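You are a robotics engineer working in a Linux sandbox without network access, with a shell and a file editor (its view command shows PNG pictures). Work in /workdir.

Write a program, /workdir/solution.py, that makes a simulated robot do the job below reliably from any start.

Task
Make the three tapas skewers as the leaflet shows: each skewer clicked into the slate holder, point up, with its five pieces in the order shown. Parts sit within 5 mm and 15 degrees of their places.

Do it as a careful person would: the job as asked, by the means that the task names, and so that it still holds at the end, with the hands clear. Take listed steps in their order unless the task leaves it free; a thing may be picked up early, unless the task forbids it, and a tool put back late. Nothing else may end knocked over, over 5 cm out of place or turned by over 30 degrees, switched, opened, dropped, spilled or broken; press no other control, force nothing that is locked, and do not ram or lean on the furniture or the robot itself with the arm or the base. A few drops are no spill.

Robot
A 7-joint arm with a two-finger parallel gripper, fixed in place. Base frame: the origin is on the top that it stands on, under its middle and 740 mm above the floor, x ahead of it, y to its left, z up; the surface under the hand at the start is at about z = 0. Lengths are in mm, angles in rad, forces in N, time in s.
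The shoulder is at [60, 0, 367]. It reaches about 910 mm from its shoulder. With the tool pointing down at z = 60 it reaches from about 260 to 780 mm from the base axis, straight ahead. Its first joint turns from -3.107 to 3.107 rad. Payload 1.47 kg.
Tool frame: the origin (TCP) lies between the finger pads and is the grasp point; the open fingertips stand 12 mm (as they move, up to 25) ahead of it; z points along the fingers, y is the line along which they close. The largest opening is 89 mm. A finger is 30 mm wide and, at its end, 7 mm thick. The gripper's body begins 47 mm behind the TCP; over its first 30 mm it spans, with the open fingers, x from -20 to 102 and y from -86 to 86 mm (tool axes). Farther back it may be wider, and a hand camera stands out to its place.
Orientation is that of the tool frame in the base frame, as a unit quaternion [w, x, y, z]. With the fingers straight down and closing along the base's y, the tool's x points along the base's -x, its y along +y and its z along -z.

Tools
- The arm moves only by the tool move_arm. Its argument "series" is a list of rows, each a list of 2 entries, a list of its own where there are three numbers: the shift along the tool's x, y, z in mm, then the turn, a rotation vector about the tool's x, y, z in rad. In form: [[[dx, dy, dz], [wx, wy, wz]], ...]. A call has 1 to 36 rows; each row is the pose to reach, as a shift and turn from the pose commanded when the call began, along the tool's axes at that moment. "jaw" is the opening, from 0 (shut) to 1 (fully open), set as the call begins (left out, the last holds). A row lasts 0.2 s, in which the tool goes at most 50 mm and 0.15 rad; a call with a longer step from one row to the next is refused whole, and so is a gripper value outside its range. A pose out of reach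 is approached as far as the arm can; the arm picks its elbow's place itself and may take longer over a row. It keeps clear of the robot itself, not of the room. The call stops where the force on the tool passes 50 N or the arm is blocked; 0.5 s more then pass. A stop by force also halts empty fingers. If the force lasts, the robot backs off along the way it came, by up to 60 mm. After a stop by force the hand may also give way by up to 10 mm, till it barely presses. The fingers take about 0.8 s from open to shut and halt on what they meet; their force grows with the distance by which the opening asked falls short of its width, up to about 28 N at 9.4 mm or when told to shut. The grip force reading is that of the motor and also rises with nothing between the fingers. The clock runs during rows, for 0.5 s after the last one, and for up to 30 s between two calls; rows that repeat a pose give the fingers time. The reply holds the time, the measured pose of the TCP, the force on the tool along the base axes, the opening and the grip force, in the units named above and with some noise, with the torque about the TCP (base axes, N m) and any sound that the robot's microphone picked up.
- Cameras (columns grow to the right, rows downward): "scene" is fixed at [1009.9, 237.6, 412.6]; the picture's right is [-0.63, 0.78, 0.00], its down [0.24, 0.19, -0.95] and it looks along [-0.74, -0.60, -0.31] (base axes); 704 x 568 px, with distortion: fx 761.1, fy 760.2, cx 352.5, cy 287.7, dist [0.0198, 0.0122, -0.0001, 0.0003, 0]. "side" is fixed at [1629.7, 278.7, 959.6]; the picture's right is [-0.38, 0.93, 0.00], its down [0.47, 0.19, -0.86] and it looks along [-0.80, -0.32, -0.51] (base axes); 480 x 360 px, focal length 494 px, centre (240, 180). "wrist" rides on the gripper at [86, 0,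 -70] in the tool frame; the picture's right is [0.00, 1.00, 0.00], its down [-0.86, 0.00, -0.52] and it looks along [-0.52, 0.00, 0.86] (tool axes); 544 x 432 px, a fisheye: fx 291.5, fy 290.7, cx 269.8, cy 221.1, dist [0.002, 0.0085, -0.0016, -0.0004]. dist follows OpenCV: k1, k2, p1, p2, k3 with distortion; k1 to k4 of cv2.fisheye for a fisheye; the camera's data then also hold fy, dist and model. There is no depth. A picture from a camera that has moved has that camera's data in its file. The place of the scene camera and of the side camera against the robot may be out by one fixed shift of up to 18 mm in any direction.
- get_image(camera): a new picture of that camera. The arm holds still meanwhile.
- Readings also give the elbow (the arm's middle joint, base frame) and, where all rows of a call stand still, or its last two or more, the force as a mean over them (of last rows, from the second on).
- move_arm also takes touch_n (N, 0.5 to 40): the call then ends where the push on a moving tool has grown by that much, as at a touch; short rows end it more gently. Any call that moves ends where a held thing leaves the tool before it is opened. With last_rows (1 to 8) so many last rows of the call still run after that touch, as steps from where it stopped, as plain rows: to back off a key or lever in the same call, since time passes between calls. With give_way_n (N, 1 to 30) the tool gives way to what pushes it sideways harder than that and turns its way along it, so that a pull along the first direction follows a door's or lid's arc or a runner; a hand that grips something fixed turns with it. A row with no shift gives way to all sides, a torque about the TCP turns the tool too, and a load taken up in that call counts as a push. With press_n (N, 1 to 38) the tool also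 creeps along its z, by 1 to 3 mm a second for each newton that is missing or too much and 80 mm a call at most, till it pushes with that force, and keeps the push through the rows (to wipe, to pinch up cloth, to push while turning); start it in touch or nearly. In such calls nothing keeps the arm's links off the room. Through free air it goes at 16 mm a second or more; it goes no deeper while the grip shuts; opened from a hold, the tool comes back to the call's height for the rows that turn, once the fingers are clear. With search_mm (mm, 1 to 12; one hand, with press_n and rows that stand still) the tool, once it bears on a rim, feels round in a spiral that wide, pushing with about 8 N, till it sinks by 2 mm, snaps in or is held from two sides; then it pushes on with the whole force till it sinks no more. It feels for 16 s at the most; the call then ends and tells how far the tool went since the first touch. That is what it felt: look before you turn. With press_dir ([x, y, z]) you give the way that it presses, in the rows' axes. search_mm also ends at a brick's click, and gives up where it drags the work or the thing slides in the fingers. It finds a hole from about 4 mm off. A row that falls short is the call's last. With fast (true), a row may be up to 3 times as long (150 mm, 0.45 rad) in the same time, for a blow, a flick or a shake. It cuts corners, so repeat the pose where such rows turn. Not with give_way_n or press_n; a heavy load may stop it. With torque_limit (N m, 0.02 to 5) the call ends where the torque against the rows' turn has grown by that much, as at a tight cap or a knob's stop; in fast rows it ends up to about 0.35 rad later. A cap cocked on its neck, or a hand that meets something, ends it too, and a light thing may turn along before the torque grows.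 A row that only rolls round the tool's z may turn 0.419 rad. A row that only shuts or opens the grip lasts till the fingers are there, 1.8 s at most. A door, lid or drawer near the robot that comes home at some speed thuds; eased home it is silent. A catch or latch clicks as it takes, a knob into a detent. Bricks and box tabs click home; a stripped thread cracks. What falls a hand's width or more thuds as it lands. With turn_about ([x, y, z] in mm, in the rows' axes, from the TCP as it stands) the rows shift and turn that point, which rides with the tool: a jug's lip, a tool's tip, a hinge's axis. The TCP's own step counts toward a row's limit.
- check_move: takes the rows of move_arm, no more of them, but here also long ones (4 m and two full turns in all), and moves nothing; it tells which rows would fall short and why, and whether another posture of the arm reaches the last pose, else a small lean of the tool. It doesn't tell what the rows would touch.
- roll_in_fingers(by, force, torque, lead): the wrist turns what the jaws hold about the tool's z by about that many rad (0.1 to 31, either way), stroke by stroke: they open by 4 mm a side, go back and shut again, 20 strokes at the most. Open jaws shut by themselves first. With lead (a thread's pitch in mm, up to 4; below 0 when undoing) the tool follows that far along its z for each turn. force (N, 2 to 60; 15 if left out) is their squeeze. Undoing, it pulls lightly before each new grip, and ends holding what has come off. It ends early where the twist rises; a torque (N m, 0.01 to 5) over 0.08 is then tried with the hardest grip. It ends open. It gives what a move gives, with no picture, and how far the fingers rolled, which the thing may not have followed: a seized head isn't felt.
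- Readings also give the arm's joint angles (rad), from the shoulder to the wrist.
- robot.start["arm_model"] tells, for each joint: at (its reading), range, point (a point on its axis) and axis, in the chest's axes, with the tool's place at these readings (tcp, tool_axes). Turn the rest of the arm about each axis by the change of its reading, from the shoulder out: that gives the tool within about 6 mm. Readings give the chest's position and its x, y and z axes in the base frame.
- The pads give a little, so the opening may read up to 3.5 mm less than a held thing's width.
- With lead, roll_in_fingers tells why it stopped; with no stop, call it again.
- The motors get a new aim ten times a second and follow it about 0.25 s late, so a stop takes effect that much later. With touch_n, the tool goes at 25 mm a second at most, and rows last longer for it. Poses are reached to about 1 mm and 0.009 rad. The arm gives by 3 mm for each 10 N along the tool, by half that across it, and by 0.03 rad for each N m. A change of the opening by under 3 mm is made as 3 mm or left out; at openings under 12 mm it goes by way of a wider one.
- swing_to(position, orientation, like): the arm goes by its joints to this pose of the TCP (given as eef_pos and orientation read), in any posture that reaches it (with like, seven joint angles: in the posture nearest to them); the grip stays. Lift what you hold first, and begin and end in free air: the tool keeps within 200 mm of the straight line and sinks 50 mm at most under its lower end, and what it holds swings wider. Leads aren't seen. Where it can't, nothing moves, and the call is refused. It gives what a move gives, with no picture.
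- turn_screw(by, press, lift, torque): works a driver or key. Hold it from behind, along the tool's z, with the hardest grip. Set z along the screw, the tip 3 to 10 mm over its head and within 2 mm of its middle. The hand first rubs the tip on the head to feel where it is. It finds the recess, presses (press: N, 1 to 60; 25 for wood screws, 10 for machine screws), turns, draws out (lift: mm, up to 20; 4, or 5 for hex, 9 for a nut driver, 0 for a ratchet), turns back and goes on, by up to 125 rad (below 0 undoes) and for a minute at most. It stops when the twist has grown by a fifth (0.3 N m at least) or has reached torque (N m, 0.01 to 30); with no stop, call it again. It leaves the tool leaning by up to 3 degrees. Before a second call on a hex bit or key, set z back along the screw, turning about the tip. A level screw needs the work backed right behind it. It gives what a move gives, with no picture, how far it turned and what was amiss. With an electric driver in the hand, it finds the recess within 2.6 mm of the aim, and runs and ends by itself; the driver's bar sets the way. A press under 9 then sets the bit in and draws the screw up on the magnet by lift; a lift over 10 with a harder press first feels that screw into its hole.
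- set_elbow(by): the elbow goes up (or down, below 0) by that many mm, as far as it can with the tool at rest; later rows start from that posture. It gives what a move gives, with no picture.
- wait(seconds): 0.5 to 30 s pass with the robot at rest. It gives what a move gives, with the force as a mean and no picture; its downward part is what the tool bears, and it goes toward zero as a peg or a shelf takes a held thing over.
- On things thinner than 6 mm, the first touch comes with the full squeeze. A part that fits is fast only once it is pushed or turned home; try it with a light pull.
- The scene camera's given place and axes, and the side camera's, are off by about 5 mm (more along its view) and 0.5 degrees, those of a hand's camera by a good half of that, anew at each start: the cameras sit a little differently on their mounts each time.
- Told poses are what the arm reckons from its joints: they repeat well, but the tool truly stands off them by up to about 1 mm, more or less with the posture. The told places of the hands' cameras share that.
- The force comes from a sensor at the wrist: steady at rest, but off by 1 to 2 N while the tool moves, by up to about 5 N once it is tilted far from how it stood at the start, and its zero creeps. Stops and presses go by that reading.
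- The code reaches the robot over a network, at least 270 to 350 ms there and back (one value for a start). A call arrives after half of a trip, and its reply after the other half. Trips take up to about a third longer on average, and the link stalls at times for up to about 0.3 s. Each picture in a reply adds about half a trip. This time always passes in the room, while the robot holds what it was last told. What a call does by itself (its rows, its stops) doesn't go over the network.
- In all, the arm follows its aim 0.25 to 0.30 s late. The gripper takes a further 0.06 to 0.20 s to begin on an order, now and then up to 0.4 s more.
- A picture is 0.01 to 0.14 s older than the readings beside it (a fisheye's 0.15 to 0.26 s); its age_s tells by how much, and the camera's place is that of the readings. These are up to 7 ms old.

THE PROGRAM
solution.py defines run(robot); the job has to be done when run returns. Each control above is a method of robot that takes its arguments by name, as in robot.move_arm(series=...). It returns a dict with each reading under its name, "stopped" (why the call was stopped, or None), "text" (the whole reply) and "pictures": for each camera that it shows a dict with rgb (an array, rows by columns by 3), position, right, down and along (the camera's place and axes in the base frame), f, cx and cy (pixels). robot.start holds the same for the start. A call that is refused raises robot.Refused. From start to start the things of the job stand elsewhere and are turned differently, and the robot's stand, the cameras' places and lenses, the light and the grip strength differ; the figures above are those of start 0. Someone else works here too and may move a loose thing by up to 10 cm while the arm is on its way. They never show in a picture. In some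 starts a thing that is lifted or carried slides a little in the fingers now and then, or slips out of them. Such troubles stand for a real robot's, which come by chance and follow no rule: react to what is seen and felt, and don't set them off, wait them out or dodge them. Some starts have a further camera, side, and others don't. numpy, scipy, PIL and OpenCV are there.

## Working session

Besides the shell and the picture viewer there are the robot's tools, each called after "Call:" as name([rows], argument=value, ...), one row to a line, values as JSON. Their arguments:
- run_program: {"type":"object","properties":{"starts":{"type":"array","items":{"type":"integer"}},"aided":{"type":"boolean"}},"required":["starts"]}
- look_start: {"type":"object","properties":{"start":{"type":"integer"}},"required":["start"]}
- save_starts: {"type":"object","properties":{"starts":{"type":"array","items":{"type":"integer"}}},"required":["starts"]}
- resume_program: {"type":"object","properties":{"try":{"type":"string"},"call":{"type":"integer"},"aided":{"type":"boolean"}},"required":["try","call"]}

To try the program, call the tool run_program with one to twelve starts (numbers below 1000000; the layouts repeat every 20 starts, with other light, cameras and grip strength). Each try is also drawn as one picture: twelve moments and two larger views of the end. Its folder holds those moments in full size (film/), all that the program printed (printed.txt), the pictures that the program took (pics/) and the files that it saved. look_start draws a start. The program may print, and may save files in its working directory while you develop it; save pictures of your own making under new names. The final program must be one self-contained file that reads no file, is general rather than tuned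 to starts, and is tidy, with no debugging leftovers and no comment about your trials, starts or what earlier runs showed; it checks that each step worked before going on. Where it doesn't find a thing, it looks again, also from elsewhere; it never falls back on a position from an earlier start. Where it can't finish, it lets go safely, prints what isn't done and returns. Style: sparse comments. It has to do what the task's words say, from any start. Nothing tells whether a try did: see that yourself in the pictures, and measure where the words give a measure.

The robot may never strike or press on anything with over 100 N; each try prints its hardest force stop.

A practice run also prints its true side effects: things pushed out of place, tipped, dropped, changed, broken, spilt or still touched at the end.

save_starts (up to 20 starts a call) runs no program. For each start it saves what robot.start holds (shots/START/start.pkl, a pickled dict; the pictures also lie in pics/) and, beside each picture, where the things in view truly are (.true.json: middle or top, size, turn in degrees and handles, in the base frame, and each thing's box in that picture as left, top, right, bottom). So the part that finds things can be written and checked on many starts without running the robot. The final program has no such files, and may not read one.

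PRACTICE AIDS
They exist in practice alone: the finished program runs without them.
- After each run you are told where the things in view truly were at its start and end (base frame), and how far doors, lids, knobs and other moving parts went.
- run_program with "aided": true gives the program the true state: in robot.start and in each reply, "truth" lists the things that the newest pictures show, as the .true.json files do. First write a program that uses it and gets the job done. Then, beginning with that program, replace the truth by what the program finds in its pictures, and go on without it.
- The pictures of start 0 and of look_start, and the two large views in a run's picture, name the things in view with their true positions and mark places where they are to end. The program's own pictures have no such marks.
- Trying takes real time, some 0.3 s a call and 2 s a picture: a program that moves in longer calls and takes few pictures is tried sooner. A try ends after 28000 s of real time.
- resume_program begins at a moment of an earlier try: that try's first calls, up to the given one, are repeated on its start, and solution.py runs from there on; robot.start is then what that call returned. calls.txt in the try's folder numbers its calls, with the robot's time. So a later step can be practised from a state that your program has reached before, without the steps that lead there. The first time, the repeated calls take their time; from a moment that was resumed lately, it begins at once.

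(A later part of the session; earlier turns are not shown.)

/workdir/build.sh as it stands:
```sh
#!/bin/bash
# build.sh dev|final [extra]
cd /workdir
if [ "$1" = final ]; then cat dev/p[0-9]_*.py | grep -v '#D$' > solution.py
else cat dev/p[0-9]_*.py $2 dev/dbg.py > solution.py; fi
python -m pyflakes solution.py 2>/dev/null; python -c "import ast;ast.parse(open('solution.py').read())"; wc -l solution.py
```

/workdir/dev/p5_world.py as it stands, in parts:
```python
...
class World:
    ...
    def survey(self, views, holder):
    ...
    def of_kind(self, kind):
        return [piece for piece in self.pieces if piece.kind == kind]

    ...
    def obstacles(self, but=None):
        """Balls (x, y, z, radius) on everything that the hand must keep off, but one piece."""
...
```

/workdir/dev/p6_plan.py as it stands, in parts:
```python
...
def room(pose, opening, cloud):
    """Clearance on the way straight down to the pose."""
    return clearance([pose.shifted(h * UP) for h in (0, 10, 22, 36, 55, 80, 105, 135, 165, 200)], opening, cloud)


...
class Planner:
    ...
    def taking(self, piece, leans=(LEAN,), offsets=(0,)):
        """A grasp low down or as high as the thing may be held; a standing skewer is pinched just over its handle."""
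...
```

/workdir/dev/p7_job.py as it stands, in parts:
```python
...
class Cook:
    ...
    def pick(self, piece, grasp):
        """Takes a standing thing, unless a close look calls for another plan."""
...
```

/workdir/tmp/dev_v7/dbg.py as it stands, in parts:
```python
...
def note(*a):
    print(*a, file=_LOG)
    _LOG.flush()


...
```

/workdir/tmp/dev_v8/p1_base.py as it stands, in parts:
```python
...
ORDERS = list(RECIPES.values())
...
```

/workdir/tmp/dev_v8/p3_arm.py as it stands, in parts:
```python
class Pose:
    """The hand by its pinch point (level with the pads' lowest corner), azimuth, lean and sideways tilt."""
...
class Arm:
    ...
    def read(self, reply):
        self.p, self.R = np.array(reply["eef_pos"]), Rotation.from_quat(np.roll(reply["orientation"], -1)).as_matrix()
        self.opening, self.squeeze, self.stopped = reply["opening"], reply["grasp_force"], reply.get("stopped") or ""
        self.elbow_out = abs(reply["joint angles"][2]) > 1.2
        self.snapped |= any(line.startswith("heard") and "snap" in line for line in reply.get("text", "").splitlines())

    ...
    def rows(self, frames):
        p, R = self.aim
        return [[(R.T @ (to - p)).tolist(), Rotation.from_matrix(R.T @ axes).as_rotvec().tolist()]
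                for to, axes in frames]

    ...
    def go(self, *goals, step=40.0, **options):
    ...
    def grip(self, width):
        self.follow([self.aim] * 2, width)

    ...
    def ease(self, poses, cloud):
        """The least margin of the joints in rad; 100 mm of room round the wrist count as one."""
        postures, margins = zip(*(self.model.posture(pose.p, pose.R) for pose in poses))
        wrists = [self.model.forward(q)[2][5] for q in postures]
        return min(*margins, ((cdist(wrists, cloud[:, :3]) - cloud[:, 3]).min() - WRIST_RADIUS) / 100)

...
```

```bash
cd /workdir && cat > dev/e21.py <<'E'


_work = Cook.work


def _experiment(self):
    arm, world = self.arm, self.world
    if not self.arm.robot.start.get("truth"):
        return _work(self)
    self.survey()
    flip = int(arm.white[0] * 10) % 2

    def pinch(piece, put_lean):
        staged = int((piece.centre - world.holder.top)[0] < -230) ^ flip
        base, cloud = arm.pose, world.obstacles(but=piece)
        turns = [a for a in (0, 15, 30, 45, -15, -30, -45) if room(Pose(base.point, base.azimuth + a), 46, cloud) > 3
                 and arm.ease([Pose(base.point, base.azimuth + a)], cloud) > 0.1]
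        out = []
        for i in range(20):
            arm.go(Pose(base.point, base.azimuth + turns[i % len(turns)]))
            if staged:
                arm.grip(31.0)
            first = arm.stopped
            arm.read(arm.robot.move_arm(series=arm.rows([arm.aim] * 2), jaw=27.7 / 89))
            s = "%.1f/%.1f%s%s" % (arm.opening, arm.squeeze, "!" if arm.stopped else "", "?" if first else "")
            if arm.stopped:
                arm.aim = arm.p, arm.R
            arm.grip(27.7)
            out.append(s + ">%.1f" % arm.squeeze)
            arm.grip(46)
        note("EXP", "AB"[staged], round((piece.centre - world.holder.top)[0]), len(turns), " ".join(out))
        print("AB"[staged], round((piece.centre - world.holder.top)[0]), sum("!" in s for s in out))
    self.pinch = pinch
    for piece in world.of_kind("chorizo"):
        try:
            if grasp := self.planner.taking(piece):
                self.pick(piece, grasp)
        except Trouble as t:
            note("T", t)
    world.stacks = dict(enumerate(ORDERS))


Cook.work = _experiment
E
./build.sh dev dev/e21.py
```

```text
1629 solution.py
```

Call:
run_program(starts=[1,2,3,5,6,7,8,10,27,28,31,39], aided=true)

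```text
start 1: the program ran to its end; ended at 362 s after 213 calls; force stops 0; side effects: none; picture: runs/056_start1/film.png
truly, at the start (base frame, mm): slate skewer holder middle [275.0, -280.0, 16.0], turned 180.0 degrees; gherkin chunk middle [265.0, -413.0, 8.0], turned 113.0 degrees; pearl onion middle [471.0, -172.0, 14.0], turned 180.0 degrees; cherry tomato middle [120.0, -319.0, 16.0], turned 152.0 degrees; black olive middle [473.0, -235.0, 15.0], turned 180.0 degrees; green olive middle [361.0, -402.0, 13.0], turned 114.0 degrees; chorizo slice middle [77.0, -245.0, 10.0], turned 180.0 degrees; cheese cube middle [71.0, -180.0, 12.0], turned 180.0 degrees; green olive middle [545.0, -300.0, 17.0], turned -163.0 degrees; cheese cube middle [3.0, -180.0, 12.0], turned -163.0 degrees; cherry tomato middle [10.0, -380.0, 16.0], turned -163.0 degrees; chorizo slice middle [9.0, -245.0, 10.0], turned -163.0 degrees; pearl onion middle [539.0, -172.0, 14.0], turned -163.0 degrees; gherkin chunk middle [11.0, -315.0, 12.0], turned -163.0 degrees; green olive middle [609.0, -300.0, 17.0], turned -146.0 degrees; black olive middle [547.0, -235.0, 15.0], turned -163.0 degrees
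truly, at the end (base frame, mm): slate skewer holder middle [275.0, -280.0, 16.0], turned 180.0 degrees; gherkin chunk middle [265.0, -413.0, 8.0], turned 113.0 degrees; pearl onion middle [471.0, -172.0, 14.0], turned 180.0 degrees; cherry tomato middle [120.0, -319.0, 16.0], turned 152.0 degrees; black olive middle [473.0, -235.0, 15.0], turned 180.0 degrees; green olive middle [361.0, -402.0, 13.0], turned 114.0 degrees; chorizo slice middle [76.0, -245.0, 10.0], turned -179.0 degrees; cheese cube middle [71.0, -180.0, 12.0], turned 180.0 degrees; green olive middle [545.0, -300.0, 17.0], turned -163.0 degrees; cheese cube middle [3.0, -180.0, 12.0], turned -163.0 degrees; cherry tomato middle [10.0, -380.0, 16.0], turned -163.0 degrees; chorizo slice middle [11.0, -244.0, 10.0], turned -159.0 degrees; pearl onion middle [539.0, -172.0, 14.0], turned -163.0 degrees; gherkin chunk middle [11.0, -315.0, 12.0], turned -163.0 degrees; green olive middle [609.0, -300.0, 17.0], turned -146.0 degrees; black olive middle [547.0, -235.0, 15.0], turned -163.0 degrees
B -198 3
A -266 3

start 2: the program ran to its end; ended at 373 s after 216 calls; force stops 0; side effects: none; picture: runs/056_start2/film.png
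truly, at the start (base frame, mm): slate skewer holder middle [275.0, -280.0, 16.0], turned 180.0 degrees; gherkin chunk middle [221.0, -401.0, 8.0], turned 180.0 degrees; pearl onion middle [471.0, -172.0, 14.0], turned 180.0 degrees; cherry tomato middle [114.0, -329.0, 16.0], turned 162.0 degrees; black olive middle [473.0, -235.0, 15.0], turned 180.0 degrees; green olive middle [430.0, -359.0, 17.0], turned -88.0 degrees; chorizo slice middle [77.0, -245.0, 10.0], turned 180.0 degrees; cheese cube middle [71.0, -180.0, 12.0], turned 180.0 degrees; green olive middle [545.0, -300.0, 17.0], turned -163.0 degrees; cheese cube middle [3.0, -180.0, 12.0], turned -163.0 degrees; cherry tomato middle [10.0, -380.0, 16.0], turned -163.0 degrees; chorizo slice middle [9.0, -245.0, 10.0], turned -163.0 degrees; pearl onion middle [539.0, -172.0, 14.0], turned -163.0 degrees; gherkin chunk middle [11.0, -315.0, 12.0], turned -163.0 degrees; green olive middle [609.0, -300.0, 17.0], turned -146.0 degrees; black olive middle [547.0, -235.0, 15.0], turned -163.0 degrees
truly, at the end (base frame, mm): slate skewer holder middle [275.0, -280.0, 16.0], turned 180.0 degrees; gherkin chunk middle [221.0, -401.0, 8.0], turned 180.0 degrees; pearl onion middle [471.0, -172.0, 14.0], turned 180.0 degrees; cherry tomato middle [114.0, -329.0, 16.0], turned 162.0 degrees; black olive middle [473.0, -235.0, 15.0], turned 180.0 degrees; green olive middle [430.0, -359.0, 17.0], turned -88.0 degrees; chorizo slice middle [77.0, -245.0, 10.0], turned -176.0 degrees; cheese cube middle [105.0, -201.0, 12.0], turned 179.0 degrees; green olive middle [545.0, -300.0, 17.0], turned -163.0 degrees; cheese cube middle [3.0, -180.0, 12.0], turned -163.0 degrees; cherry tomato middle [10.0, -380.0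, 16.0], turned -163.0 degrees; chorizo slice middle [9.0, -244.0, 10.0], turned -156.0 degrees; pearl onion middle [539.0, -172.0, 14.0], turned -163.0 degrees; gherkin chunk middle [11.0, -315.0, 12.0], turned -163.0 degrees; green olive middle [609.0, -300.0, 17.0], turned -146.0 degrees; black olive middle [547.0, -235.0, 15.0], turned -163.0 degrees
A -198 6
B -266 2

start 3: the program ran to its end; ended at 355 s after 213 calls; force stops 0; side effects: none; picture: runs/056_start3/film.png
truly, at the start (base frame, mm): slate skewer holder middle [325.0, -330.0, 16.0], turned 180.0 degrees; gherkin chunk middle [147.0, -370.0, 12.0], turned 112.0 degrees; pearl onion middle [521.0, -222.0, 14.0], turned 180.0 degrees; cherry tomato middle [112.0, -441.0, 16.0], turned -43.0 degrees; black olive middle [523.0, -285.0, 15.0], turned 180.0 degrees; green olive middle [429.0, -458.0, 13.0], turned -2.0 degrees; chorizo slice middle [127.0, -295.0, 10.0], turned 180.0 degrees; cheese cube middle [121.0, -230.0, 12.0], turned 180.0 degrees; green olive middle [595.0, -350.0, 17.0], turned -163.0 degrees; cheese cube middle [53.0, -230.0, 12.0], turned -163.0 degrees; cherry tomato middle [60.0, -430.0, 16.0], turned -163.0 degrees; chorizo slice middle [59.0, -295.0, 10.0], turned -163.0 degrees; pearl onion middle [589.0, -222.0, 14.0], turned -163.0 degrees; gherkin chunk middle [61.0, -365.0, 12.0], turned -163.0 degrees; green olive middle [659.0, -350.0, 17.0], turned -146.0 degrees; black olive middle [597.0, -285.0, 15.0], turned -163.0 degrees
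truly, at the end (base frame, mm): slate skewer holder middle [325.0, -330.0, 16.0], turned 180.0 degrees; gherkin chunk middle [147.0, -370.0, 12.0], turned 112.0 degrees; pearl onion middle [521.0, -222.0, 14.0], turned 180.0 degrees; cherry tomato middle [112.0, -441.0, 16.0], turned -43.0 degrees; black olive middle [523.0, -285.0, 15.0], turned 180.0 degrees; green olive middle [429.0, -458.0, 13.0], turned -2.0 degrees; chorizo slice middle [128.0, -293.0, 10.0], turned 177.0 degrees; cheese cube middle [92.0, -263.0, 12.0], turned 179.0 degrees; green olive middle [595.0, -350.0, 17.0], turned -163.0 degrees; cheese cube middle [53.0, -230.0, 12.0], turned -163.0 degrees; cherry tomato middle [60.0, -430.0, 16.0], turned -163.0 degrees; chorizo slice middle [61.0, -294.0, 10.0], turned 175.0 degrees; pearl onion middle [589.0, -222.0, 14.0], turned -163.0 degrees; gherkin chunk middle [61.0, -365.0, 12.0], turned -163.0 degrees; green olive middle [659.0, -350.0, 17.0], turned -146.0 degrees; black olive middle [597.0, -285.0, 15.0], turned -163.0 degrees
A -198 3
B -265 0

start 5: the program ran to its end; ended at 357 s after 218 calls; force stops 0; side effects: none; picture: runs/056_start5/film.png
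truly, at the start (base frame, mm): slate skewer holder middle [275.0, -280.0, 16.0], turned -180.0 degrees; gherkin chunk middle [266.0, -409.0, 8.0], turned -128.0 degrees; pearl onion middle [471.0, -172.0, 14.0], turned -180.0 degrees; cherry tomato middle [162.0, -387.0, 12.0], turned -18.0 degrees; black olive middle [473.0, -235.0, 15.0], turned -180.0 degrees; green olive middle [332.0, -408.0, 13.0], turned 161.0 degrees; chorizo slice middle [77.0, -245.0, 10.0], turned 180.0 degrees; cheese cube middle [71.0, -180.0, 12.0], turned 180.0 degrees; green olive middle [545.0, -300.0, 17.0], turned -163.0 degrees; cheese cube middle [3.0, -180.0, 12.0], turned -163.0 degrees; cherry tomato middle [10.0, -380.0, 16.0], turned -163.0 degrees; chorizo slice middle [9.0, -245.0, 10.0], turned -163.0 degrees; pearl onion middle [539.0, -172.0, 14.0], turned -163.0 degrees; gherkin chunk middle [11.0, -315.0, 12.0], turned -163.0 degrees; green olive middle [609.0, -300.0, 17.0], turned -146.0 degrees; black olive middle [547.0, -235.0, 15.0], turned -163.0 degrees
truly, at the end (base frame, mm): slate skewer holder middle [275.0, -280.0, 16.0], turned -180.0 degrees; gherkin chunk middle [266.0, -409.0, 8.0], turned -128.0 degrees; pearl onion middle [471.0, -172.0, 14.0], turned -180.0 degrees; cherry tomato middle [162.0, -387.0, 12.0], turned -18.0 degrees; black olive middle [473.0, -235.0, 15.0], turned -180.0 degrees; green olive middle [332.0, -408.0, 13.0], turned 161.0 degrees; chorizo slice middle [78.0, -246.0, 10.0], turned 167.0 degrees; cheese cube middle [71.0, -180.0, 12.0], turned 180.0 degrees; green olive middle [545.0, -300.0, 17.0], turned -163.0 degrees; cheese cube middle [3.0, -180.0, 12.0], turned -163.0 degrees; cherry tomato middle [10.0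, -380.0, 16.0], turned -163.0 degrees; chorizo slice middle [9.0, -245.0, 10.0], turned -156.0 degrees; pearl onion middle [539.0, -172.0, 14.0], turned -163.0 degrees; gherkin chunk middle [11.0, -315.0, 12.0], turned -163.0 degrees; green olive middle [609.0, -300.0, 17.0], turned -146.0 degrees; black olive middle [547.0, -235.0, 15.0], turned -163.0 degrees
B -198 3
A -267 3

start 6: the program ran to its end; ended at 349 s after 211 calls; force stops 0; side effects: bd chorizo0 broken; picture: runs/056_start6/film.png
truly, at the start (base frame, mm): slate skewer holder middle [275.0, -280.0, 16.0], turned 180.0 degrees; gherkin chunk middle [103.0, -293.0, 12.0], turned 37.0 degrees; pearl onion middle [471.0, -172.0, 14.0], turned 180.0 degrees; cherry tomato middle [218.0, -411.0, 12.0], turned -103.0 degrees; black olive middle [473.0, -235.0, 15.0], turned 180.0 degrees; green olive middle [334.0, -412.0, 13.0], turned -138.0 degrees; chorizo slice middle [77.0, -245.0, 10.0], turned 180.0 degrees; cheese cube middle [71.0, -180.0, 12.0], turned 180.0 degrees; green olive middle [545.0, -300.0, 17.0], turned -163.0 degrees; cheese cube middle [3.0, -180.0, 12.0], turned -163.0 degrees; cherry tomato middle [10.0, -380.0, 16.0], turned -163.0 degrees; chorizo slice middle [9.0, -245.0, 10.0], turned -163.0 degrees; pearl onion middle [539.0, -172.0, 14.0], turned -163.0 degrees; gherkin chunk middle [11.0, -315.0, 12.0], turned -163.0 degrees; green olive middle [609.0, -300.0, 17.0], turned -146.0 degrees; black olive middle [547.0, -235.0, 15.0], turned -163.0 degrees
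truly, at the end (base frame, mm): slate skewer holder middle [275.0, -280.0, 16.0], turned 180.0 degrees; gherkin chunk middle [103.0, -293.0, 12.0], turned 37.0 degrees; pearl onion middle [471.0, -172.0, 14.0], turned 180.0 degrees; cherry tomato middle [218.0, -411.0, 12.0], turned -103.0 degrees; black olive middle [473.0, -235.0, 15.0], turned 180.0 degrees; green olive middle [334.0, -412.0, 13.0], turned -138.0 degrees; chorizo slice middle [78.0, -245.0, 10.0], turned -176.0 degrees; cheese cube middle [71.0, -180.0, 12.0], turned 180.0 degrees; green olive middle [545.0, -300.0, 17.0], turned -163.0 degrees; cheese cube middle [3.0, -180.0, 12.0], turned -163.0 degrees; cherry tomato middle [10.0, -380.0, 16.0], turned -163.0 degrees; chorizo slice middle [11.0, -243.0, 10.0], turned -165.0 degrees; pearl onion middle [539.0, -172.0, 14.0], turned -163.0 degrees; gherkin chunk middle [11.0, -315.0, 12.0], turned -163.0 degrees; green olive middle [609.0, -300.0, 17.0], turned -146.0 degrees; black olive middle [547.0, -235.0, 15.0], turned -163.0 degrees
B -199 1
A -266 2

start 7: the program ran to its end; ended at 362 s after 214 calls; force stops 0; side effects: none; picture: runs/056_start7/film.png
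truly, at the start (base frame, mm): slate skewer holder middle [275.0, -280.0, 16.0], turned 180.0 degrees; gherkin chunk middle [229.0, -417.0, 8.0], turned 10.0 degrees; pearl onion middle [471.0, -172.0, 14.0], turned 180.0 degrees; cherry tomato middle [324.0, -411.0, 12.0], turned 55.0 degrees; black olive middle [473.0, -235.0, 15.0], turned 180.0 degrees; green olive middle [475.0, -300.0, 17.0], turned 180.0 degrees; chorizo slice middle [77.0, -245.0, 10.0], turned 180.0 degrees; cheese cube middle [71.0, -180.0, 12.0], turned 180.0 degrees; green olive middle [545.0, -300.0, 17.0], turned -163.0 degrees; cheese cube middle [3.0, -180.0, 12.0], turned -163.0 degrees; cherry tomato middle [10.0, -380.0, 16.0], turned -163.0 degrees; chorizo slice middle [9.0, -245.0, 10.0], turned -163.0 degrees; pearl onion middle [539.0, -172.0, 14.0], turned -163.0 degrees; gherkin chunk middle [11.0, -315.0, 12.0], turned -163.0 degrees; green olive middle [609.0, -300.0, 17.0], turned -146.0 degrees; black olive middle [547.0, -235.0, 15.0], turned -163.0 degrees
truly, at the end (base frame, mm): slate skewer holder middle [275.0, -280.0, 16.0], turned 180.0 degrees; gherkin chunk middle [229.0, -417.0, 8.0], turned 10.0 degrees; pearl onion middle [471.0, -172.0, 14.0], turned 180.0 degrees; cherry tomato middle [324.0, -411.0, 12.0], turned 55.0 degrees; black olive middle [473.0, -235.0, 15.0], turned 180.0 degrees; green olive middle [475.0, -300.0, 17.0], turned 180.0 degrees; chorizo slice middle [77.0, -244.0, 10.0], turned 174.0 degrees; cheese cube middle [71.0, -180.0, 12.0], turned 180.0 degrees; green olive middle [545.0, -300.0, 17.0], turned -163.0 degrees; cheese cube middle [3.0, -180.0, 12.0], turned -163.0 degrees; cherry tomato middle [10.0, -380.0, 16.0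], turned -163.0 degrees; chorizo slice middle [10.0, -244.0, 10.0], turned -154.0 degrees; pearl onion middle [539.0, -172.0, 14.0], turned -163.0 degrees; gherkin chunk middle [11.0, -315.0, 12.0], turned -163.0 degrees; green olive middle [609.0, -300.0, 17.0], turned -146.0 degrees; black olive middle [547.0, -235.0, 15.0], turned -163.0 degrees
A -198 1
B -266 1

start 8: the program ran to its end; ended at 350 s after 214 calls; force stops 0; side effects: none; picture: runs/056_start8/film.png
truly, at the start (base frame, mm): slate skewer holder middle [275.0, -280.0, 16.0], turned 180.0 degrees; gherkin chunk middle [248.0, -411.0, 8.0], turned -125.0 degrees; pearl onion middle [471.0, -172.0, 14.0], turned 180.0 degrees; cherry tomato middle [82.0, -356.0, 16.0], turned 165.0 degrees; black olive middle [473.0, -235.0, 15.0], turned 180.0 degrees; green olive middle [342.0, -392.0, 13.0], turned 42.0 degrees; chorizo slice middle [77.0, -245.0, 10.0], turned 180.0 degrees; cheese cube middle [71.0, -180.0, 12.0], turned 180.0 degrees; green olive middle [545.0, -300.0, 17.0], turned -163.0 degrees; cheese cube middle [3.0, -180.0, 12.0], turned -163.0 degrees; cherry tomato middle [10.0, -380.0, 16.0], turned -163.0 degrees; chorizo slice middle [9.0, -245.0, 10.0], turned -163.0 degrees; pearl onion middle [539.0, -172.0, 14.0], turned -163.0 degrees; gherkin chunk middle [11.0, -315.0, 12.0], turned -163.0 degrees; green olive middle [609.0, -300.0, 17.0], turned -146.0 degrees; black olive middle [547.0, -235.0, 15.0], turned -163.0 degrees
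truly, at the end (base frame, mm): slate skewer holder middle [275.0, -280.0, 16.0], turned 180.0 degrees; gherkin chunk middle [248.0, -411.0, 8.0], turned -125.0 degrees; pearl onion middle [471.0, -172.0, 14.0], turned 180.0 degrees; cherry tomato middle [82.0, -356.0, 16.0], turned 165.0 degrees; black olive middle [473.0, -235.0, 15.0], turned 180.0 degrees; green olive middle [342.0, -392.0, 13.0], turned 42.0 degrees; chorizo slice middle [78.0, -245.0, 10.0], turned -180.0 degrees; cheese cube middle [71.0, -180.0, 12.0], turned 180.0 degrees; green olive middle [545.0, -300.0, 17.0], turned -163.0 degrees; cheese cube middle [3.0, -180.0, 12.0], turned -163.0 degrees; cherry tomato middle [10.0, -380.0, 16.0], turned -163.0 degrees; chorizo slice middle [12.0, -242.0, 10.0], turned -166.0 degrees; pearl onion middle [539.0, -172.0, 14.0], turned -163.0 degrees; gherkin chunk middle [11.0, -315.0, 12.0], turned -163.0 degrees; green olive middle [609.0, -300.0, 17.0], turned -146.0 degrees; black olive middle [547.0, -235.0, 15.0], turned -163.0 degrees
A -198 7
B -266 3

start 10: the program ran to its end; ended at 352 s after 213 calls; force stops 0; side effects: bd chorizo0 broken; bd chorizo1 broken; picture: runs/056_start10/film.png
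truly, at the start (base frame, mm): slate skewer holder middle [175.0, -280.0, 16.0], turned 180.0 degrees; gherkin chunk middle [68.0, -400.0, 8.0], turned -73.0 degrees; pearl onion middle [371.0, -172.0, 14.0], turned 180.0 degrees; cherry tomato middle [1.0, -332.0, 16.0], turned -102.0 degrees; black olive middle [373.0, -235.0, 15.0], turned 180.0 degrees; green olive middle [195.0, -419.0, 13.0], turned 11.0 degrees; chorizo slice middle [-23.0, -245.0, 10.0], turned 180.0 degrees; cheese cube middle [-29.0, -180.0, 12.0], turned 180.0 degrees; green olive middle [445.0, -300.0, 17.0], turned -163.0 degrees; cheese cube middle [-97.0, -180.0, 12.0], turned -163.0 degrees; cherry tomato middle [-90.0, -380.0, 16.0], turned -163.0 degrees; chorizo slice middle [-91.0, -245.0, 10.0], turned -163.0 degrees; pearl onion middle [439.0, -172.0, 14.0], turned -163.0 degrees; gherkin chunk middle [-89.0, -315.0, 12.0], turned -163.0 degrees; green olive middle [509.0, -300.0, 17.0], turned -146.0 degrees; black olive middle [447.0, -235.0, 15.0], turned -163.0 degrees
truly, at the end (base frame, mm): slate skewer holder middle [175.0, -280.0, 16.0], turned 180.0 degrees; gherkin chunk middle [68.0, -400.0, 8.0], turned -73.0 degrees; pearl onion middle [371.0, -172.0, 14.0], turned 180.0 degrees; cherry tomato middle [1.0, -332.0, 16.0], turned -102.0 degrees; black olive middle [373.0, -235.0, 15.0], turned 180.0 degrees; green olive middle [195.0, -419.0, 13.0], turned 11.0 degrees; chorizo slice middle [-22.0, -245.0, 10.0], turned 178.0 degrees; cheese cube middle [-29.0, -180.0, 12.0], turned 180.0 degrees; green olive middle [445.0, -300.0, 17.0], turned -163.0 degrees; cheese cube middle [-97.0, -180.0, 12.0], turned -163.0 degrees; cherry tomato middle [-90.0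, -380.0, 16.0], turned -163.0 degrees; chorizo slice middle [-91.0, -246.0, 10.0], turned -165.0 degrees; pearl onion middle [439.0, -172.0, 14.0], turned -163.0 degrees; gherkin chunk middle [-89.0, -315.0, 12.0], turned -163.0 degrees; green olive middle [509.0, -300.0, 17.0], turned -146.0 degrees; black olive middle [447.0, -235.0, 15.0], turned -163.0 degrees
B -199 1
A -266 2

start 27: the program ran to its end; ended at 343 s after 214 calls; force stops 0; side effects: none; picture: runs/056_start27/film.png
truly, at the start (base frame, mm): slate skewer holder middle [275.0, -280.0, 16.0], turned 180.0 degrees; gherkin chunk middle [229.0, -417.0, 8.0], turned 10.0 degrees; pearl onion middle [471.0, -172.0, 14.0], turned 180.0 degrees; cherry tomato middle [324.0, -411.0, 12.0], turned 55.0 degrees; black olive middle [473.0, -235.0, 15.0], turned 180.0 degrees; green olive middle [475.0, -300.0, 17.0], turned 180.0 degrees; chorizo slice middle [77.0, -245.0, 10.0], turned 180.0 degrees; cheese cube middle [71.0, -180.0, 12.0], turned 180.0 degrees; green olive middle [545.0, -300.0, 17.0], turned -163.0 degrees; cheese cube middle [3.0, -180.0, 12.0], turned -163.0 degrees; cherry tomato middle [10.0, -380.0, 16.0], turned -163.0 degrees; chorizo slice middle [9.0, -245.0, 10.0], turned -163.0 degrees; pearl onion middle [539.0, -172.0, 14.0], turned -163.0 degrees; gherkin chunk middle [11.0, -315.0, 12.0], turned -163.0 degrees; green olive middle [609.0, -300.0, 17.0], turned -146.0 degrees; black olive middle [547.0, -235.0, 15.0], turned -163.0 degrees
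truly, at the end (base frame, mm): slate skewer holder middle [275.0, -280.0, 16.0], turned 180.0 degrees; gherkin chunk middle [229.0, -417.0, 8.0], turned 10.0 degrees; pearl onion middle [471.0, -172.0, 14.0], turned 180.0 degrees; cherry tomato middle [324.0, -411.0, 12.0], turned 55.0 degrees; black olive middle [473.0, -235.0, 15.0], turned 180.0 degrees; green olive middle [475.0, -300.0, 17.0], turned 180.0 degrees; chorizo slice middle [77.0, -245.0, 10.0], turned 174.0 degrees; cheese cube middle [71.0, -180.0, 12.0], turned 180.0 degrees; green olive middle [545.0, -300.0, 17.0], turned -163.0 degrees; cheese cube middle [3.0, -180.0, 12.0], turned -163.0 degrees; cherry tomato middle [10.0, -380.0, 16.0], turned -163.0 degrees; chorizo slice middle [10.0, -245.0, 10.0], turned -156.0 degrees; pearl onion middle [539.0, -172.0, 14.0], turned -163.0 degrees; gherkin chunk middle [11.0, -315.0, 12.0], turned -163.0 degrees; green olive middle [609.0, -300.0, 17.0], turned -146.0 degrees; black olive middle [547.0, -235.0, 15.0], turned -163.0 degrees
B -198 0
A -266 6

start 28: the program ran to its end; ended at 357 s after 212 calls; force stops 0; side effects: bd chorizo0 broken; picture: runs/056_start28/film.png
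truly, at the start (base frame, mm): slate skewer holder middle [275.0, -280.0, 16.0], turned 180.0 degrees; gherkin chunk middle [248.0, -411.0, 8.0], turned -125.0 degrees; pearl onion middle [471.0, -172.0, 14.0], turned 180.0 degrees; cherry tomato middle [82.0, -356.0, 16.0], turned 165.0 degrees; black olive middle [473.0, -235.0, 15.0], turned 180.0 degrees; green olive middle [342.0, -392.0, 13.0], turned 42.0 degrees; chorizo slice middle [77.0, -245.0, 10.0], turned 180.0 degrees; cheese cube middle [71.0, -180.0, 12.0], turned 180.0 degrees; green olive middle [545.0, -300.0, 17.0], turned -163.0 degrees; cheese cube middle [3.0, -180.0, 12.0], turned -163.0 degrees; cherry tomato middle [10.0, -380.0, 16.0], turned -163.0 degrees; chorizo slice middle [9.0, -245.0, 10.0], turned -163.0 degrees; pearl onion middle [539.0, -172.0, 14.0], turned -163.0 degrees; gherkin chunk middle [11.0, -315.0, 12.0], turned -163.0 degrees; green olive middle [609.0, -300.0, 17.0], turned -146.0 degrees; black olive middle [547.0, -235.0, 15.0], turned -163.0 degrees
truly, at the end (base frame, mm): slate skewer holder middle [275.0, -280.0, 16.0], turned 180.0 degrees; gherkin chunk middle [248.0, -411.0, 8.0], turned -125.0 degrees; pearl onion middle [471.0, -172.0, 14.0], turned 180.0 degrees; cherry tomato middle [82.0, -356.0, 16.0], turned 165.0 degrees; black olive middle [473.0, -235.0, 15.0], turned 180.0 degrees; green olive middle [342.0, -392.0, 13.0], turned 42.0 degrees; chorizo slice middle [77.0, -244.0, 10.0], turned -178.0 degrees; cheese cube middle [71.0, -180.0, 12.0], turned 180.0 degrees; green olive middle [545.0, -300.0, 17.0], turned -163.0 degrees; cheese cube middle [3.0, -180.0, 12.0], turned -163.0 degrees; cherry tomato middle [10.0, -380.0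, 16.0], turned -163.0 degrees; chorizo slice middle [9.0, -245.0, 10.0], turned -166.0 degrees; pearl onion middle [539.0, -172.0, 14.0], turned -163.0 degrees; gherkin chunk middle [11.0, -315.0, 12.0], turned -163.0 degrees; green olive middle [609.0, -300.0, 17.0], turned -146.0 degrees; black olive middle [547.0, -235.0, 15.0], turned -163.0 degrees
B -199 2
A -268 1

start 31: the program ran to its end; ended at 345 s after 214 calls; force stops 0; side effects: none; picture: runs/056_start31/film.png
truly, at the start (base frame, mm): slate skewer holder middle [225.0, -280.0, 16.0], turned -180.0 degrees; gherkin chunk middle [61.0, -343.0, 12.0], turned -44.0 degrees; pearl onion middle [421.0, -172.0, 14.0], turned -180.0 degrees; cherry tomato middle [149.0, -395.0, 12.0], turned -21.0 degrees; black olive middle [423.0, -235.0, 15.0], turned -180.0 degrees; green olive middle [209.0, -408.0, 13.0], turned 73.0 degrees; chorizo slice middle [27.0, -245.0, 10.0], turned 180.0 degrees; cheese cube middle [21.0, -180.0, 12.0], turned 180.0 degrees; green olive middle [495.0, -300.0, 17.0], turned -163.0 degrees; cheese cube middle [-47.0, -180.0, 12.0], turned -163.0 degrees; cherry tomato middle [-40.0, -380.0, 16.0], turned -163.0 degrees; chorizo slice middle [-41.0, -245.0, 10.0], turned -163.0 degrees; pearl onion middle [489.0, -172.0, 14.0], turned -163.0 degrees; gherkin chunk middle [-39.0, -315.0, 12.0], turned -163.0 degrees; green olive middle [559.0, -300.0, 17.0], turned -146.0 degrees; black olive middle [497.0, -235.0, 15.0], turned -163.0 degrees
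truly, at the end (base frame, mm): slate skewer holder middle [225.0, -280.0, 16.0], turned -180.0 degrees; gherkin chunk middle [61.0, -343.0, 12.0], turned -44.0 degrees; pearl onion middle [421.0, -172.0, 14.0], turned -180.0 degrees; cherry tomato middle [149.0, -395.0, 12.0], turned -21.0 degrees; black olive middle [423.0, -235.0, 15.0], turned -180.0 degrees; green olive middle [209.0, -408.0, 13.0], turned 73.0 degrees; chorizo slice middle [29.0, -244.0, 10.0], turned -172.0 degrees; cheese cube middle [21.0, -180.0, 12.0], turned 180.0 degrees; green olive middle [495.0, -300.0, 17.0], turned -163.0 degrees; cheese cube middle [-47.0, -180.0, 12.0], turned -163.0 degrees; cherry tomato middle [-40.0, -380.0, 16.0], turned -163.0 degrees; chorizo slice middle [-39.0, -245.0, 10.0], turned -147.0 degrees; pearl onion middle [489.0, -172.0, 14.0], turned -163.0 degrees; gherkin chunk middle [-39.0, -315.0, 12.0], turned -163.0 degrees; green olive middle [559.0, -300.0, 17.0], turned -146.0 degrees; black olive middle [497.0, -235.0, 15.0], turned -163.0 degrees
B -199 1
A -267 2

start 39: the program ran to its end; ended at 356 s after 211 calls; force stops 0; side effects: none; picture: runs/056_start39/film.png
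truly, at the start (base frame, mm): slate skewer holder middle [275.0, -280.0, 16.0], turned 180.0 degrees; gherkin chunk middle [115.0, -398.0, 12.0], turned -141.0 degrees; pearl onion middle [471.0, -172.0, 14.0], turned 180.0 degrees; cherry tomato middle [180.0, -414.0, 12.0], turned -5.0 degrees; black olive middle [473.0, -235.0, 15.0], turned 180.0 degrees; green olive middle [357.0, -390.0, 13.0], turned -72.0 degrees; chorizo slice middle [77.0, -245.0, 10.0], turned 180.0 degrees; cheese cube middle [71.0, -180.0, 12.0], turned 180.0 degrees; green olive middle [545.0, -300.0, 17.0], turned -163.0 degrees; cheese cube middle [3.0, -180.0, 12.0], turned -163.0 degrees; cherry tomato middle [10.0, -380.0, 16.0], turned -163.0 degrees; chorizo slice middle [9.0, -245.0, 10.0], turned -163.0 degrees; pearl onion middle [539.0, -172.0, 14.0], turned -163.0 degrees; gherkin chunk middle [11.0, -315.0, 12.0], turned -163.0 degrees; green olive middle [609.0, -300.0, 17.0], turned -146.0 degrees; black olive middle [547.0, -235.0, 15.0], turned -163.0 degrees
truly, at the end (base frame, mm): slate skewer holder middle [275.0, -280.0, 16.0], turned 180.0 degrees; gherkin chunk middle [115.0, -398.0, 12.0], turned -141.0 degrees; pearl onion middle [471.0, -172.0, 14.0], turned 180.0 degrees; cherry tomato middle [180.0, -414.0, 12.0], turned -5.0 degrees; black olive middle [473.0, -235.0, 15.0], turned 180.0 degrees; green olive middle [357.0, -390.0, 13.0], turned -72.0 degrees; chorizo slice middle [79.0, -244.0, 10.0], turned 179.0 degrees; cheese cube middle [71.0, -180.0, 12.0], turned 180.0 degrees; green olive middle [545.0, -300.0, 17.0], turned -163.0 degrees; cheese cube middle [3.0, -180.0, 12.0], turned -163.0 degrees; cherry tomato middle [10.0, -380.0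, 16.0], turned -163.0 degrees; chorizo slice middle [9.0, -245.0, 10.0], turned -165.0 degrees; pearl onion middle [539.0, -172.0, 14.0], turned -163.0 degrees; gherkin chunk middle [11.0, -315.0, 12.0], turned -163.0 degrees; green olive middle [609.0, -300.0, 17.0], turned -146.0 degrees; black olive middle [547.0, -235.0, 15.0], turned -163.0 degrees
B -198 3
A -266 1
```

```bash
cd /workdir && cp tmp/final_v8.py solution.py; grep -H '^EXP' runs/056*/log.txt | sed 's/runs.056_start//; s/.log.txt:EXP//' | cut -c1-330; grep -m3 'left the tool' runs/056_start10/log.txt | cut -c1-700; grep -h 'heard' runs/056*/log.txt | sed 's/.*heard/heard/' | sort | uniq -c
```

```text
1 B -198 7 28.3/1.3!>1.0 26.9/2.3>2.3 28.1/0.7>0.1 27.6/2.1>2.1 27.6/0.1>0.2 27.1/2.0>1.9 26.5/10.6>1.3 28.1/1.6>1.0 28.1/0.8!>0.6 28.1/0.1>0.0 27.6/2.2>2.2 27.1/0.1>0.0 28.1/0.9>1.0 27.1/1.6>2.0 26.9/2.5>1.6 28.1/1.4!>1.3 28.1/0.3>0.7 27.6/2.1>2.3 27.1/0.0>0.2 28.1/1.0>1.0
1 A -266 6 27.6/2.6>2.9 27.6/0.9>0.3 27.6/2.0>2.0 28.1/2.4>2.3 27.1/1.7!>1.1 28.1/1.6>0.8 27.1/3.0>2.5 27.6/1.3>0.8 28.1/1.6>0.9 27.1/1.9>2.9 27.6/1.7>1.4 28.1/0.0!>0.8 28.1/1.6>1.5 28.3/0.6>1.3 27.6/1.0>1.3 27.1/2.9>2.9 27.6/1.0>0.7 28.1/0.9>1.0 28.1/1.5!>1.3 28.1/1.0>1.1
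10 B -199 7 28.3/0.7>1.2 28.1/1.6>1.7 27.6/1.8>2.2 28.1/1.2>0.7 27.6/1.7>1.2 28.1/0.7>1.5 27.6/0.0!>0.0 27.6/0.0>0.0 28.1/1.2>1.1 28.1/2.0>1.3 28.1/0.9>0.7 24.7/18.4>0.0 27.1/0.1>0.1 27.1/0.1>0.1 27.1/0.0>0.2 27.6/0.9>0.5 25.9/15.1>1.3 27.6/0.2>0.1 27.6/0.0>0.1 27.6/0.0>0.1
10 A -266 7 28.1/1.0>2.0 27.1/0.1!>1.6 27.6/0.0>0.0 24.5/0.1>0.0 27.6/0.0>0.0 28.1/1.1>1.0 37.2/0.1!>1.2 27.6/0.7>0.4 27.6/0.1>0.1 27.6/0.1>0.0 27.6/0.1>0.1 27.6/0.1>0.0 27.6/1.1>0.9 28.1/0.7>0.9 28.1/0.1>0.2 28.1/0.0>0.0 28.1/0.0>0.0 28.1/0.1>0.1 28.1/0.1>0.1 26.9/1.3>1.2
2 A -198 6 27.6/0.0!>1.1 28.1/2.2>1.6 28.3/1.3>0.8 27.6/0.8>0.8 28.1/1.3>1.2 28.1/1.3!>1.2 28.3/0.6>1.0 28.1/1.6>1.7 28.1/0.0!>1.0 27.6/1.4>1.0 28.1/0.8>0.9 28.1/1.7>1.2 28.1/0.0!>0.0 28.1/1.2>1.2 28.1/0.4>0.5 27.6/1.7>0.9 28.1/0.9>0.8 23.2/14.5!>1.3 28.1/0.0>0.2 28.1/0.4!>1.2
2 B -266 6 28.1/2.1>1.8 27.6/0.1!>0.6 26.9/10.4>0.5 28.1/2.1>1.5 28.3/0.7>1.0 28.1/1.5>1.5 28.3/1.5>1.4 28.1/1.1>1.2 28.3/0.6>0.3 28.1/1.8>1.2 28.3/0.8>1.0 28.1/1.9>1.0 28.3/1.3>1.7 28.1/1.4>0.8 28.1/0.9>1.0 28.1/2.0>1.4 28.3/1.2>0.9 28.1/1.7!>0.9 28.1/1.7>1.5 28.1/1.6>0.9
27 B -198 6 28.1/1.2>1.1 28.1/2.1>2.4 27.8/0.9>1.0 28.1/1.3>1.0 25.2/18.6>0.0 28.1/2.3>1.7 28.5/1.6>0.8 28.1/2.4>1.4 28.5/0.3>0.6 27.8/2.4>2.1 28.1/1.0>0.7 27.8/2.4>1.5 28.1/1.4>0.8 27.8/3.2>2.1 28.1/1.1>0.7 27.8/2.0>1.7 28.1/0.4>0.8 26.3/12.7>1.9 28.1/1.8>1.7 28.5/2.0>1.3
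27 A -266 6 28.1/2.4>2.6 28.1/0.1!>0.4 27.4/2.0>1.4 28.1/1.8>1.1 28.9/1.4!>0.0 27.8/0.1!>0.1 28.1/1.1>0.7 28.1/0.1>0.1 28.1/0.0!>0.1 35.5/1.1!>1.1 27.8/0.1>0.0 28.1/0.9>0.6 28.1/0.1!>1.2 27.8/1.0>0.8 27.8/0.0>0.0 28.1/0.9>1.4 28.1/0.1>0.1 26.6/1.6>2.2 28.1/1.7>1.0 28.5/1.2>1.2
28 B -199 6 27.5/1.4>1.2 28.0/0.1!>0.6 27.2/0.4>0.5 27.5/0.9>1.2 28.0/0.8>1.1 27.5/0.1!>1.1 27.2/0.1>0.0 27.5/1.2>0.8 27.5/0.1>0.0 27.5/0.4>0.0 27.5/0.1>0.0 28.0/0.6>1.1 27.2/0.1>0.0 27.5/0.5>0.9 27.5/0.0>0.0 27.5/0.0>0.5 27.5/0.0>0.0 28.0/0.8>0.7 28.0/0.2>0.1 28.0/0.1>0.0
28 A -268 6 27.5/2.8>2.8 27.5/1.0>1.3 27.2/2.0>2.7 28.0/2.2>1.8 27.5/1.8>1.9 27.5/0.8>1.5 27.5/3.3>3.0 27.5/1.1>1.0 28.5/1.3>1.4 27.5/2.3>2.7 28.0/1.8>1.0 28.0/0.0!>0.2 27.5/2.0>1.8 27.5/0.4>1.0 28.0/1.3>1.4 27.2/2.6>2.5 26.8/1.6>2.0 28.0/0.1>0.6 27.2/1.4>1.8 27.5/0.3>0.9
3 A -198 7 28.1/1.7>1.9 28.1/0.4>0.7 28.1/2.7>2.1 28.3/1.8>1.2 28.1/2.2>2.4 28.3/0.6>0.7 28.1/1.8>1.6 28.1/1.5!>1.1 28.1/1.6>0.9 28.1/2.3>1.9 28.3/0.9>1.1 28.1/1.7>2.0 28.1/0.0!>0.4 26.4/1.7>1.2 28.1/0.7>1.2 28.1/1.3!>0.9 28.3/1.6>0.7 27.6/1.5>1.6 28.1/1.1>1.1 28.3/0.8>0.6
3 B -265 7 28.1/0.9>1.3 28.3/1.0>0.8 27.6/2.3>2.5 28.3/1.4>1.5 28.1/1.7>1.5 28.3/0.4>0.5 28.1/2.0>1.9 27.1/8.0>0.1 28.1/2.2>1.4 28.3/2.1>2.0 24.7/19.5>0.1 27.6/2.3>2.5 28.1/1.6>2.2 28.3/1.1>0.1 27.6/1.0>0.9 28.1/1.3>0.9 26.4/14.1>0.1 28.3/0.8>1.4 28.1/0.9>1.0 28.1/1.4>1.5
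31 B -199 6 27.5/1.1>0.9 28.0/1.8>1.4 28.0/2.7>1.7 28.0/0.6>0.9 28.0/1.2>1.5 27.2/8.5>1.1 28.5/1.2>0.7 26.8/11.3>1.7 27.5/2.2>2.1 28.0/1.4>0.6 28.0/1.5>1.6 28.0/1.2>0.8 28.5/0.7>0.2 28.0/2.0>1.2 28.5/1.5>1.5 27.5/0.9>0.5 28.0/1.8>1.3 27.5/0.0!>1.0 27.5/1.9>1.2 28.0/0.8>0.5
31 A -267 6 28.5/1.3>1.9 28.5/1.4>1.7 27.5/0.5>1.3 28.0/1.9>1.5 28.5/1.0>0.7 28.0/1.0>1.6 36.0/1.0!>0.0 28.0/0.8>0.9 27.5/0.0>0.0 22.5/0.0>0.2 26.8/1.9>1.4 28.0/1.0>1.1 28.0/0.0>0.0 28.0/0.0!>1.1 27.5/0.7>1.0 27.5/0.1>0.0 28.0/0.6>1.2 26.8/1.1>2.3 27.5/0.1>0.1 28.0/0.8>1.0
39 B -198 7 28.3/3.0!>0.9 27.1/1.7>2.0 28.1/0.1>0.1 27.1/2.0>2.2 27.6/0.9>0.6 27.1/2.6>2.3 27.1/2.6>1.9 27.6/1.1>0.6 26.0/17.3>0.2 28.1/0.0>0.1 34.5/1.2!>0.4 27.1/0.0>0.0 27.6/1.0>1.2 27.1/1.7>2.0 28.3/0.9>1.4 28.1/0.8>1.5 27.6/0.0>0.1 24.8/18.6>0.3 28.1/0.1>0.2 28.1/0.2!>0.7
39 A -266 6 28.1/1.6>1.8 27.6/0.1!>0.4 26.9/2.5>2.0 27.1/2.2>1.8 27.6/1.4>1.9 28.1/1.6>1.3 27.1/2.1>1.6 27.6/0.8>0.9 28.1/1.1>1.0 27.1/1.8>1.6 27.6/1.4>1.4 28.1/0.5>0.4 27.1/1.3>1.8 27.6/0.2>0.2 28.1/0.9>1.2 27.1/2.5>2.4 27.6/1.0>1.3 28.1/0.1>0.3 27.6/1.9>2.0 27.6/0.7>1.0
5 B -198 7 26.8/2.8>2.8 27.6/0.0!>1.1 26.4/0.8>0.9 26.8/1.9>1.5 27.9/0.5>0.4 27.6/1.8>1.3 27.2/2.7>2.5 26.4/13.2>1.2 27.9/1.0>0.4 27.9/0.0>0.0 27.6/0.0!>1.0 27.9/0.1>0.0 27.2/0.1!>0.0 27.6/0.7>1.2 27.6/0.0>0.1 27.6/0.2>0.1 27.6/0.0>0.2 27.9/0.4>0.4 27.9/0.2>0.5 27.2/0.3>0.2
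5 A -267 6 27.9/1.1>2.1 27.6/0.0!>0.7 27.2/2.3>1.7 27.6/1.8>2.3 27.9/1.4>1.4 28.3/0.6>0.7 27.9/1.3>1.1 28.3/0.7>0.7 27.6/1.4>1.4 28.3/3.4!>0.7 27.2/2.3>1.3 28.3/0.7>1.1 27.9/1.0>1.4 27.9/0.4>0.9 30.8/1.7!>1.4 27.2/1.9>1.7 27.6/1.1>0.9 27.9/1.3>0.6 27.6/1.8>2.1 27.9/1.2>1.0
6 B -199 6 27.6/1.2>1.3 27.9/0.9!>1.0 28.3/0.9>0.4 27.6/0.7>0.5 27.6/0.7>0.7 24.9/17.8>0.0 27.6/0.0>0.1 27.9/0.9>1.4 27.9/0.2>0.1 27.9/0.1>0.0 27.9/0.1>0.0 27.9/0.1>0.0 27.9/0.1>0.0 27.9/0.1>0.0 27.9/0.0>0.0 27.9/0.1>0.1 27.9/0.0>0.1 27.9/0.0>0.0 27.9/0.0>0.1 27.9/0.1>0.1
6 A -266 6 27.9/0.9>2.1 26.4/1.4>1.6 27.6/1.6>1.8 28.3/0.8>1.0 27.6/1.2>0.7 27.9/1.0>1.0 27.6/2.2>1.6 27.9/0.8>0.9 27.2/1.8>1.3 27.9/1.8>1.5 26.4/1.3!>1.4 27.6/1.0>0.6 27.9/1.7>1.2 27.6/0.0!>0.1 27.9/1.0>0.0 26.8/0.6>1.9 27.9/0.7>1.1 28.3/1.3>0.9 27.6/1.1>0.6 27.6/0.0>0.1
7 A -198 6 27.6/0.7>0.6 28.4/1.9>1.3 27.6/1.1>1.6 28.1/1.1>1.5 26.8/1.5>1.5 28.4/2.0>1.6 27.6/1.0>1.4 28.4/1.5>1.4 27.6/1.6>1.5 28.1/0.9>1.3 27.6/0.1!>0.9 27.6/2.1>2.6 28.1/1.4>1.4 28.4/1.8>1.1 27.6/0.8>1.3 28.1/1.2>1.2 28.4/1.0>0.9 28.1/1.3>1.1 28.1/1.9>1.7 28.4/1.4>1.2
7 B -266 6 28.1/1.8>2.0 26.8/6.9>0.5 28.1/1.3>1.4 27.6/2.8>1.9 28.1/0.9>0.9 24.0/17.3>0.1 28.1/1.3>1.4 27.6/0.8>1.3 28.1/1.8>1.6 28.1/1.7>1.7 26.8/7.6>0.0 28.4/2.1!>1.0 25.2/18.9>0.0 28.1/0.7>0.7 27.6/0.5>0.7 28.1/1.0>1.4 27.6/0.0>0.1 28.4/1.3>0.4 27.6/0.9>0.8 28.1/0.9>1.2
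8 A -198 6 28.1/1.2!>0.5 28.4/2.0>1.2 28.1/1.4>1.6 31.6/1.3!>0.7 28.1/1.3!>1.4 28.4/1.2>1.9 27.5/0.1!>1.2 28.4/2.2!>0.7 27.5/0.1!>0.3 28.4/1.5>0.4 27.5/1.0>0.9 28.1/1.5>1.4 27.5/0.1!>0.1 28.1/0.8>0.6 28.1/0.1>0.0 28.1/0.0>0.1 28.1/1.6>2.0 28.4/1.1>1.1 27.5/1.1>1.1 28.1/1.1>1.5
8 B -266 6 28.1/1.7>1.8 26.7/6.4>0.7 28.4/1.1>1.5 27.5/7.2>1.3 27.3/6.6>0.8 28.1/1.2>0.6 28.1/1.9>1.6 28.1/1.3>1.1 28.4/1.3>1.1 28.4/2.0>1.5 28.1/0.1!>0.2 27.3/8.6>0.0 28.4/1.2>0.5 27.5/1.1>1.2 28.1/1.2>1.3 28.4/1.8>1.1 28.1/0.0!>0.5 27.5/0.1!>0.0 28.1/1.0>1.1 28.1/0.0>0.0
58 move_ 2 {'jaw': 0.31} t 104.5 p [-28.1, -243.3, 35.5] F [0.0, 0.1, 0.1] o 27.6 0.0 q [-2.7  0.4  0.4  2.7  1.1  0.5 -3. ] stopped in row 2: the held thing left the tool; the commanded pose is now the measured one ['mean force: [0.02, 0.09, 0.3]', 'stopped in row 2: the held thing left the tool; the commanded pose is now the measured one']
84 move_ 2 {'jaw': 0.31} t 145.1 p [-29.4, -245.4, 35.5] F [0.1, 0.1, 0.0] o 27.1 0.0 q [-2.5  0.5  0.3  2.6  0.6  0.7 -2.9] stopped in row 2: the held thing left the tool; the commanded pose is now the measured one ['mean force: [0.01, 0.13, -0.02]', 'stopped in row 2: the held thing left the tool; the commanded pose is now the measured one']
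109 move_ 2 {'jaw': 0.31} t 182.9 p [-26.9, -249.9, 36.0] F [-0.1, 0.1, 0.1] o 28.1 0.8 q [-2.3  0.6  0.2  2.4  0.   0.9 -2.9] stopped in row 1: the held thing left the tool; the commanded pose is now the measured one ['mean force: [-0.1, 0.01, 0.0]', 'stopped in row 1: the held thing left the tool; the commanded pose is now the measured one']
```

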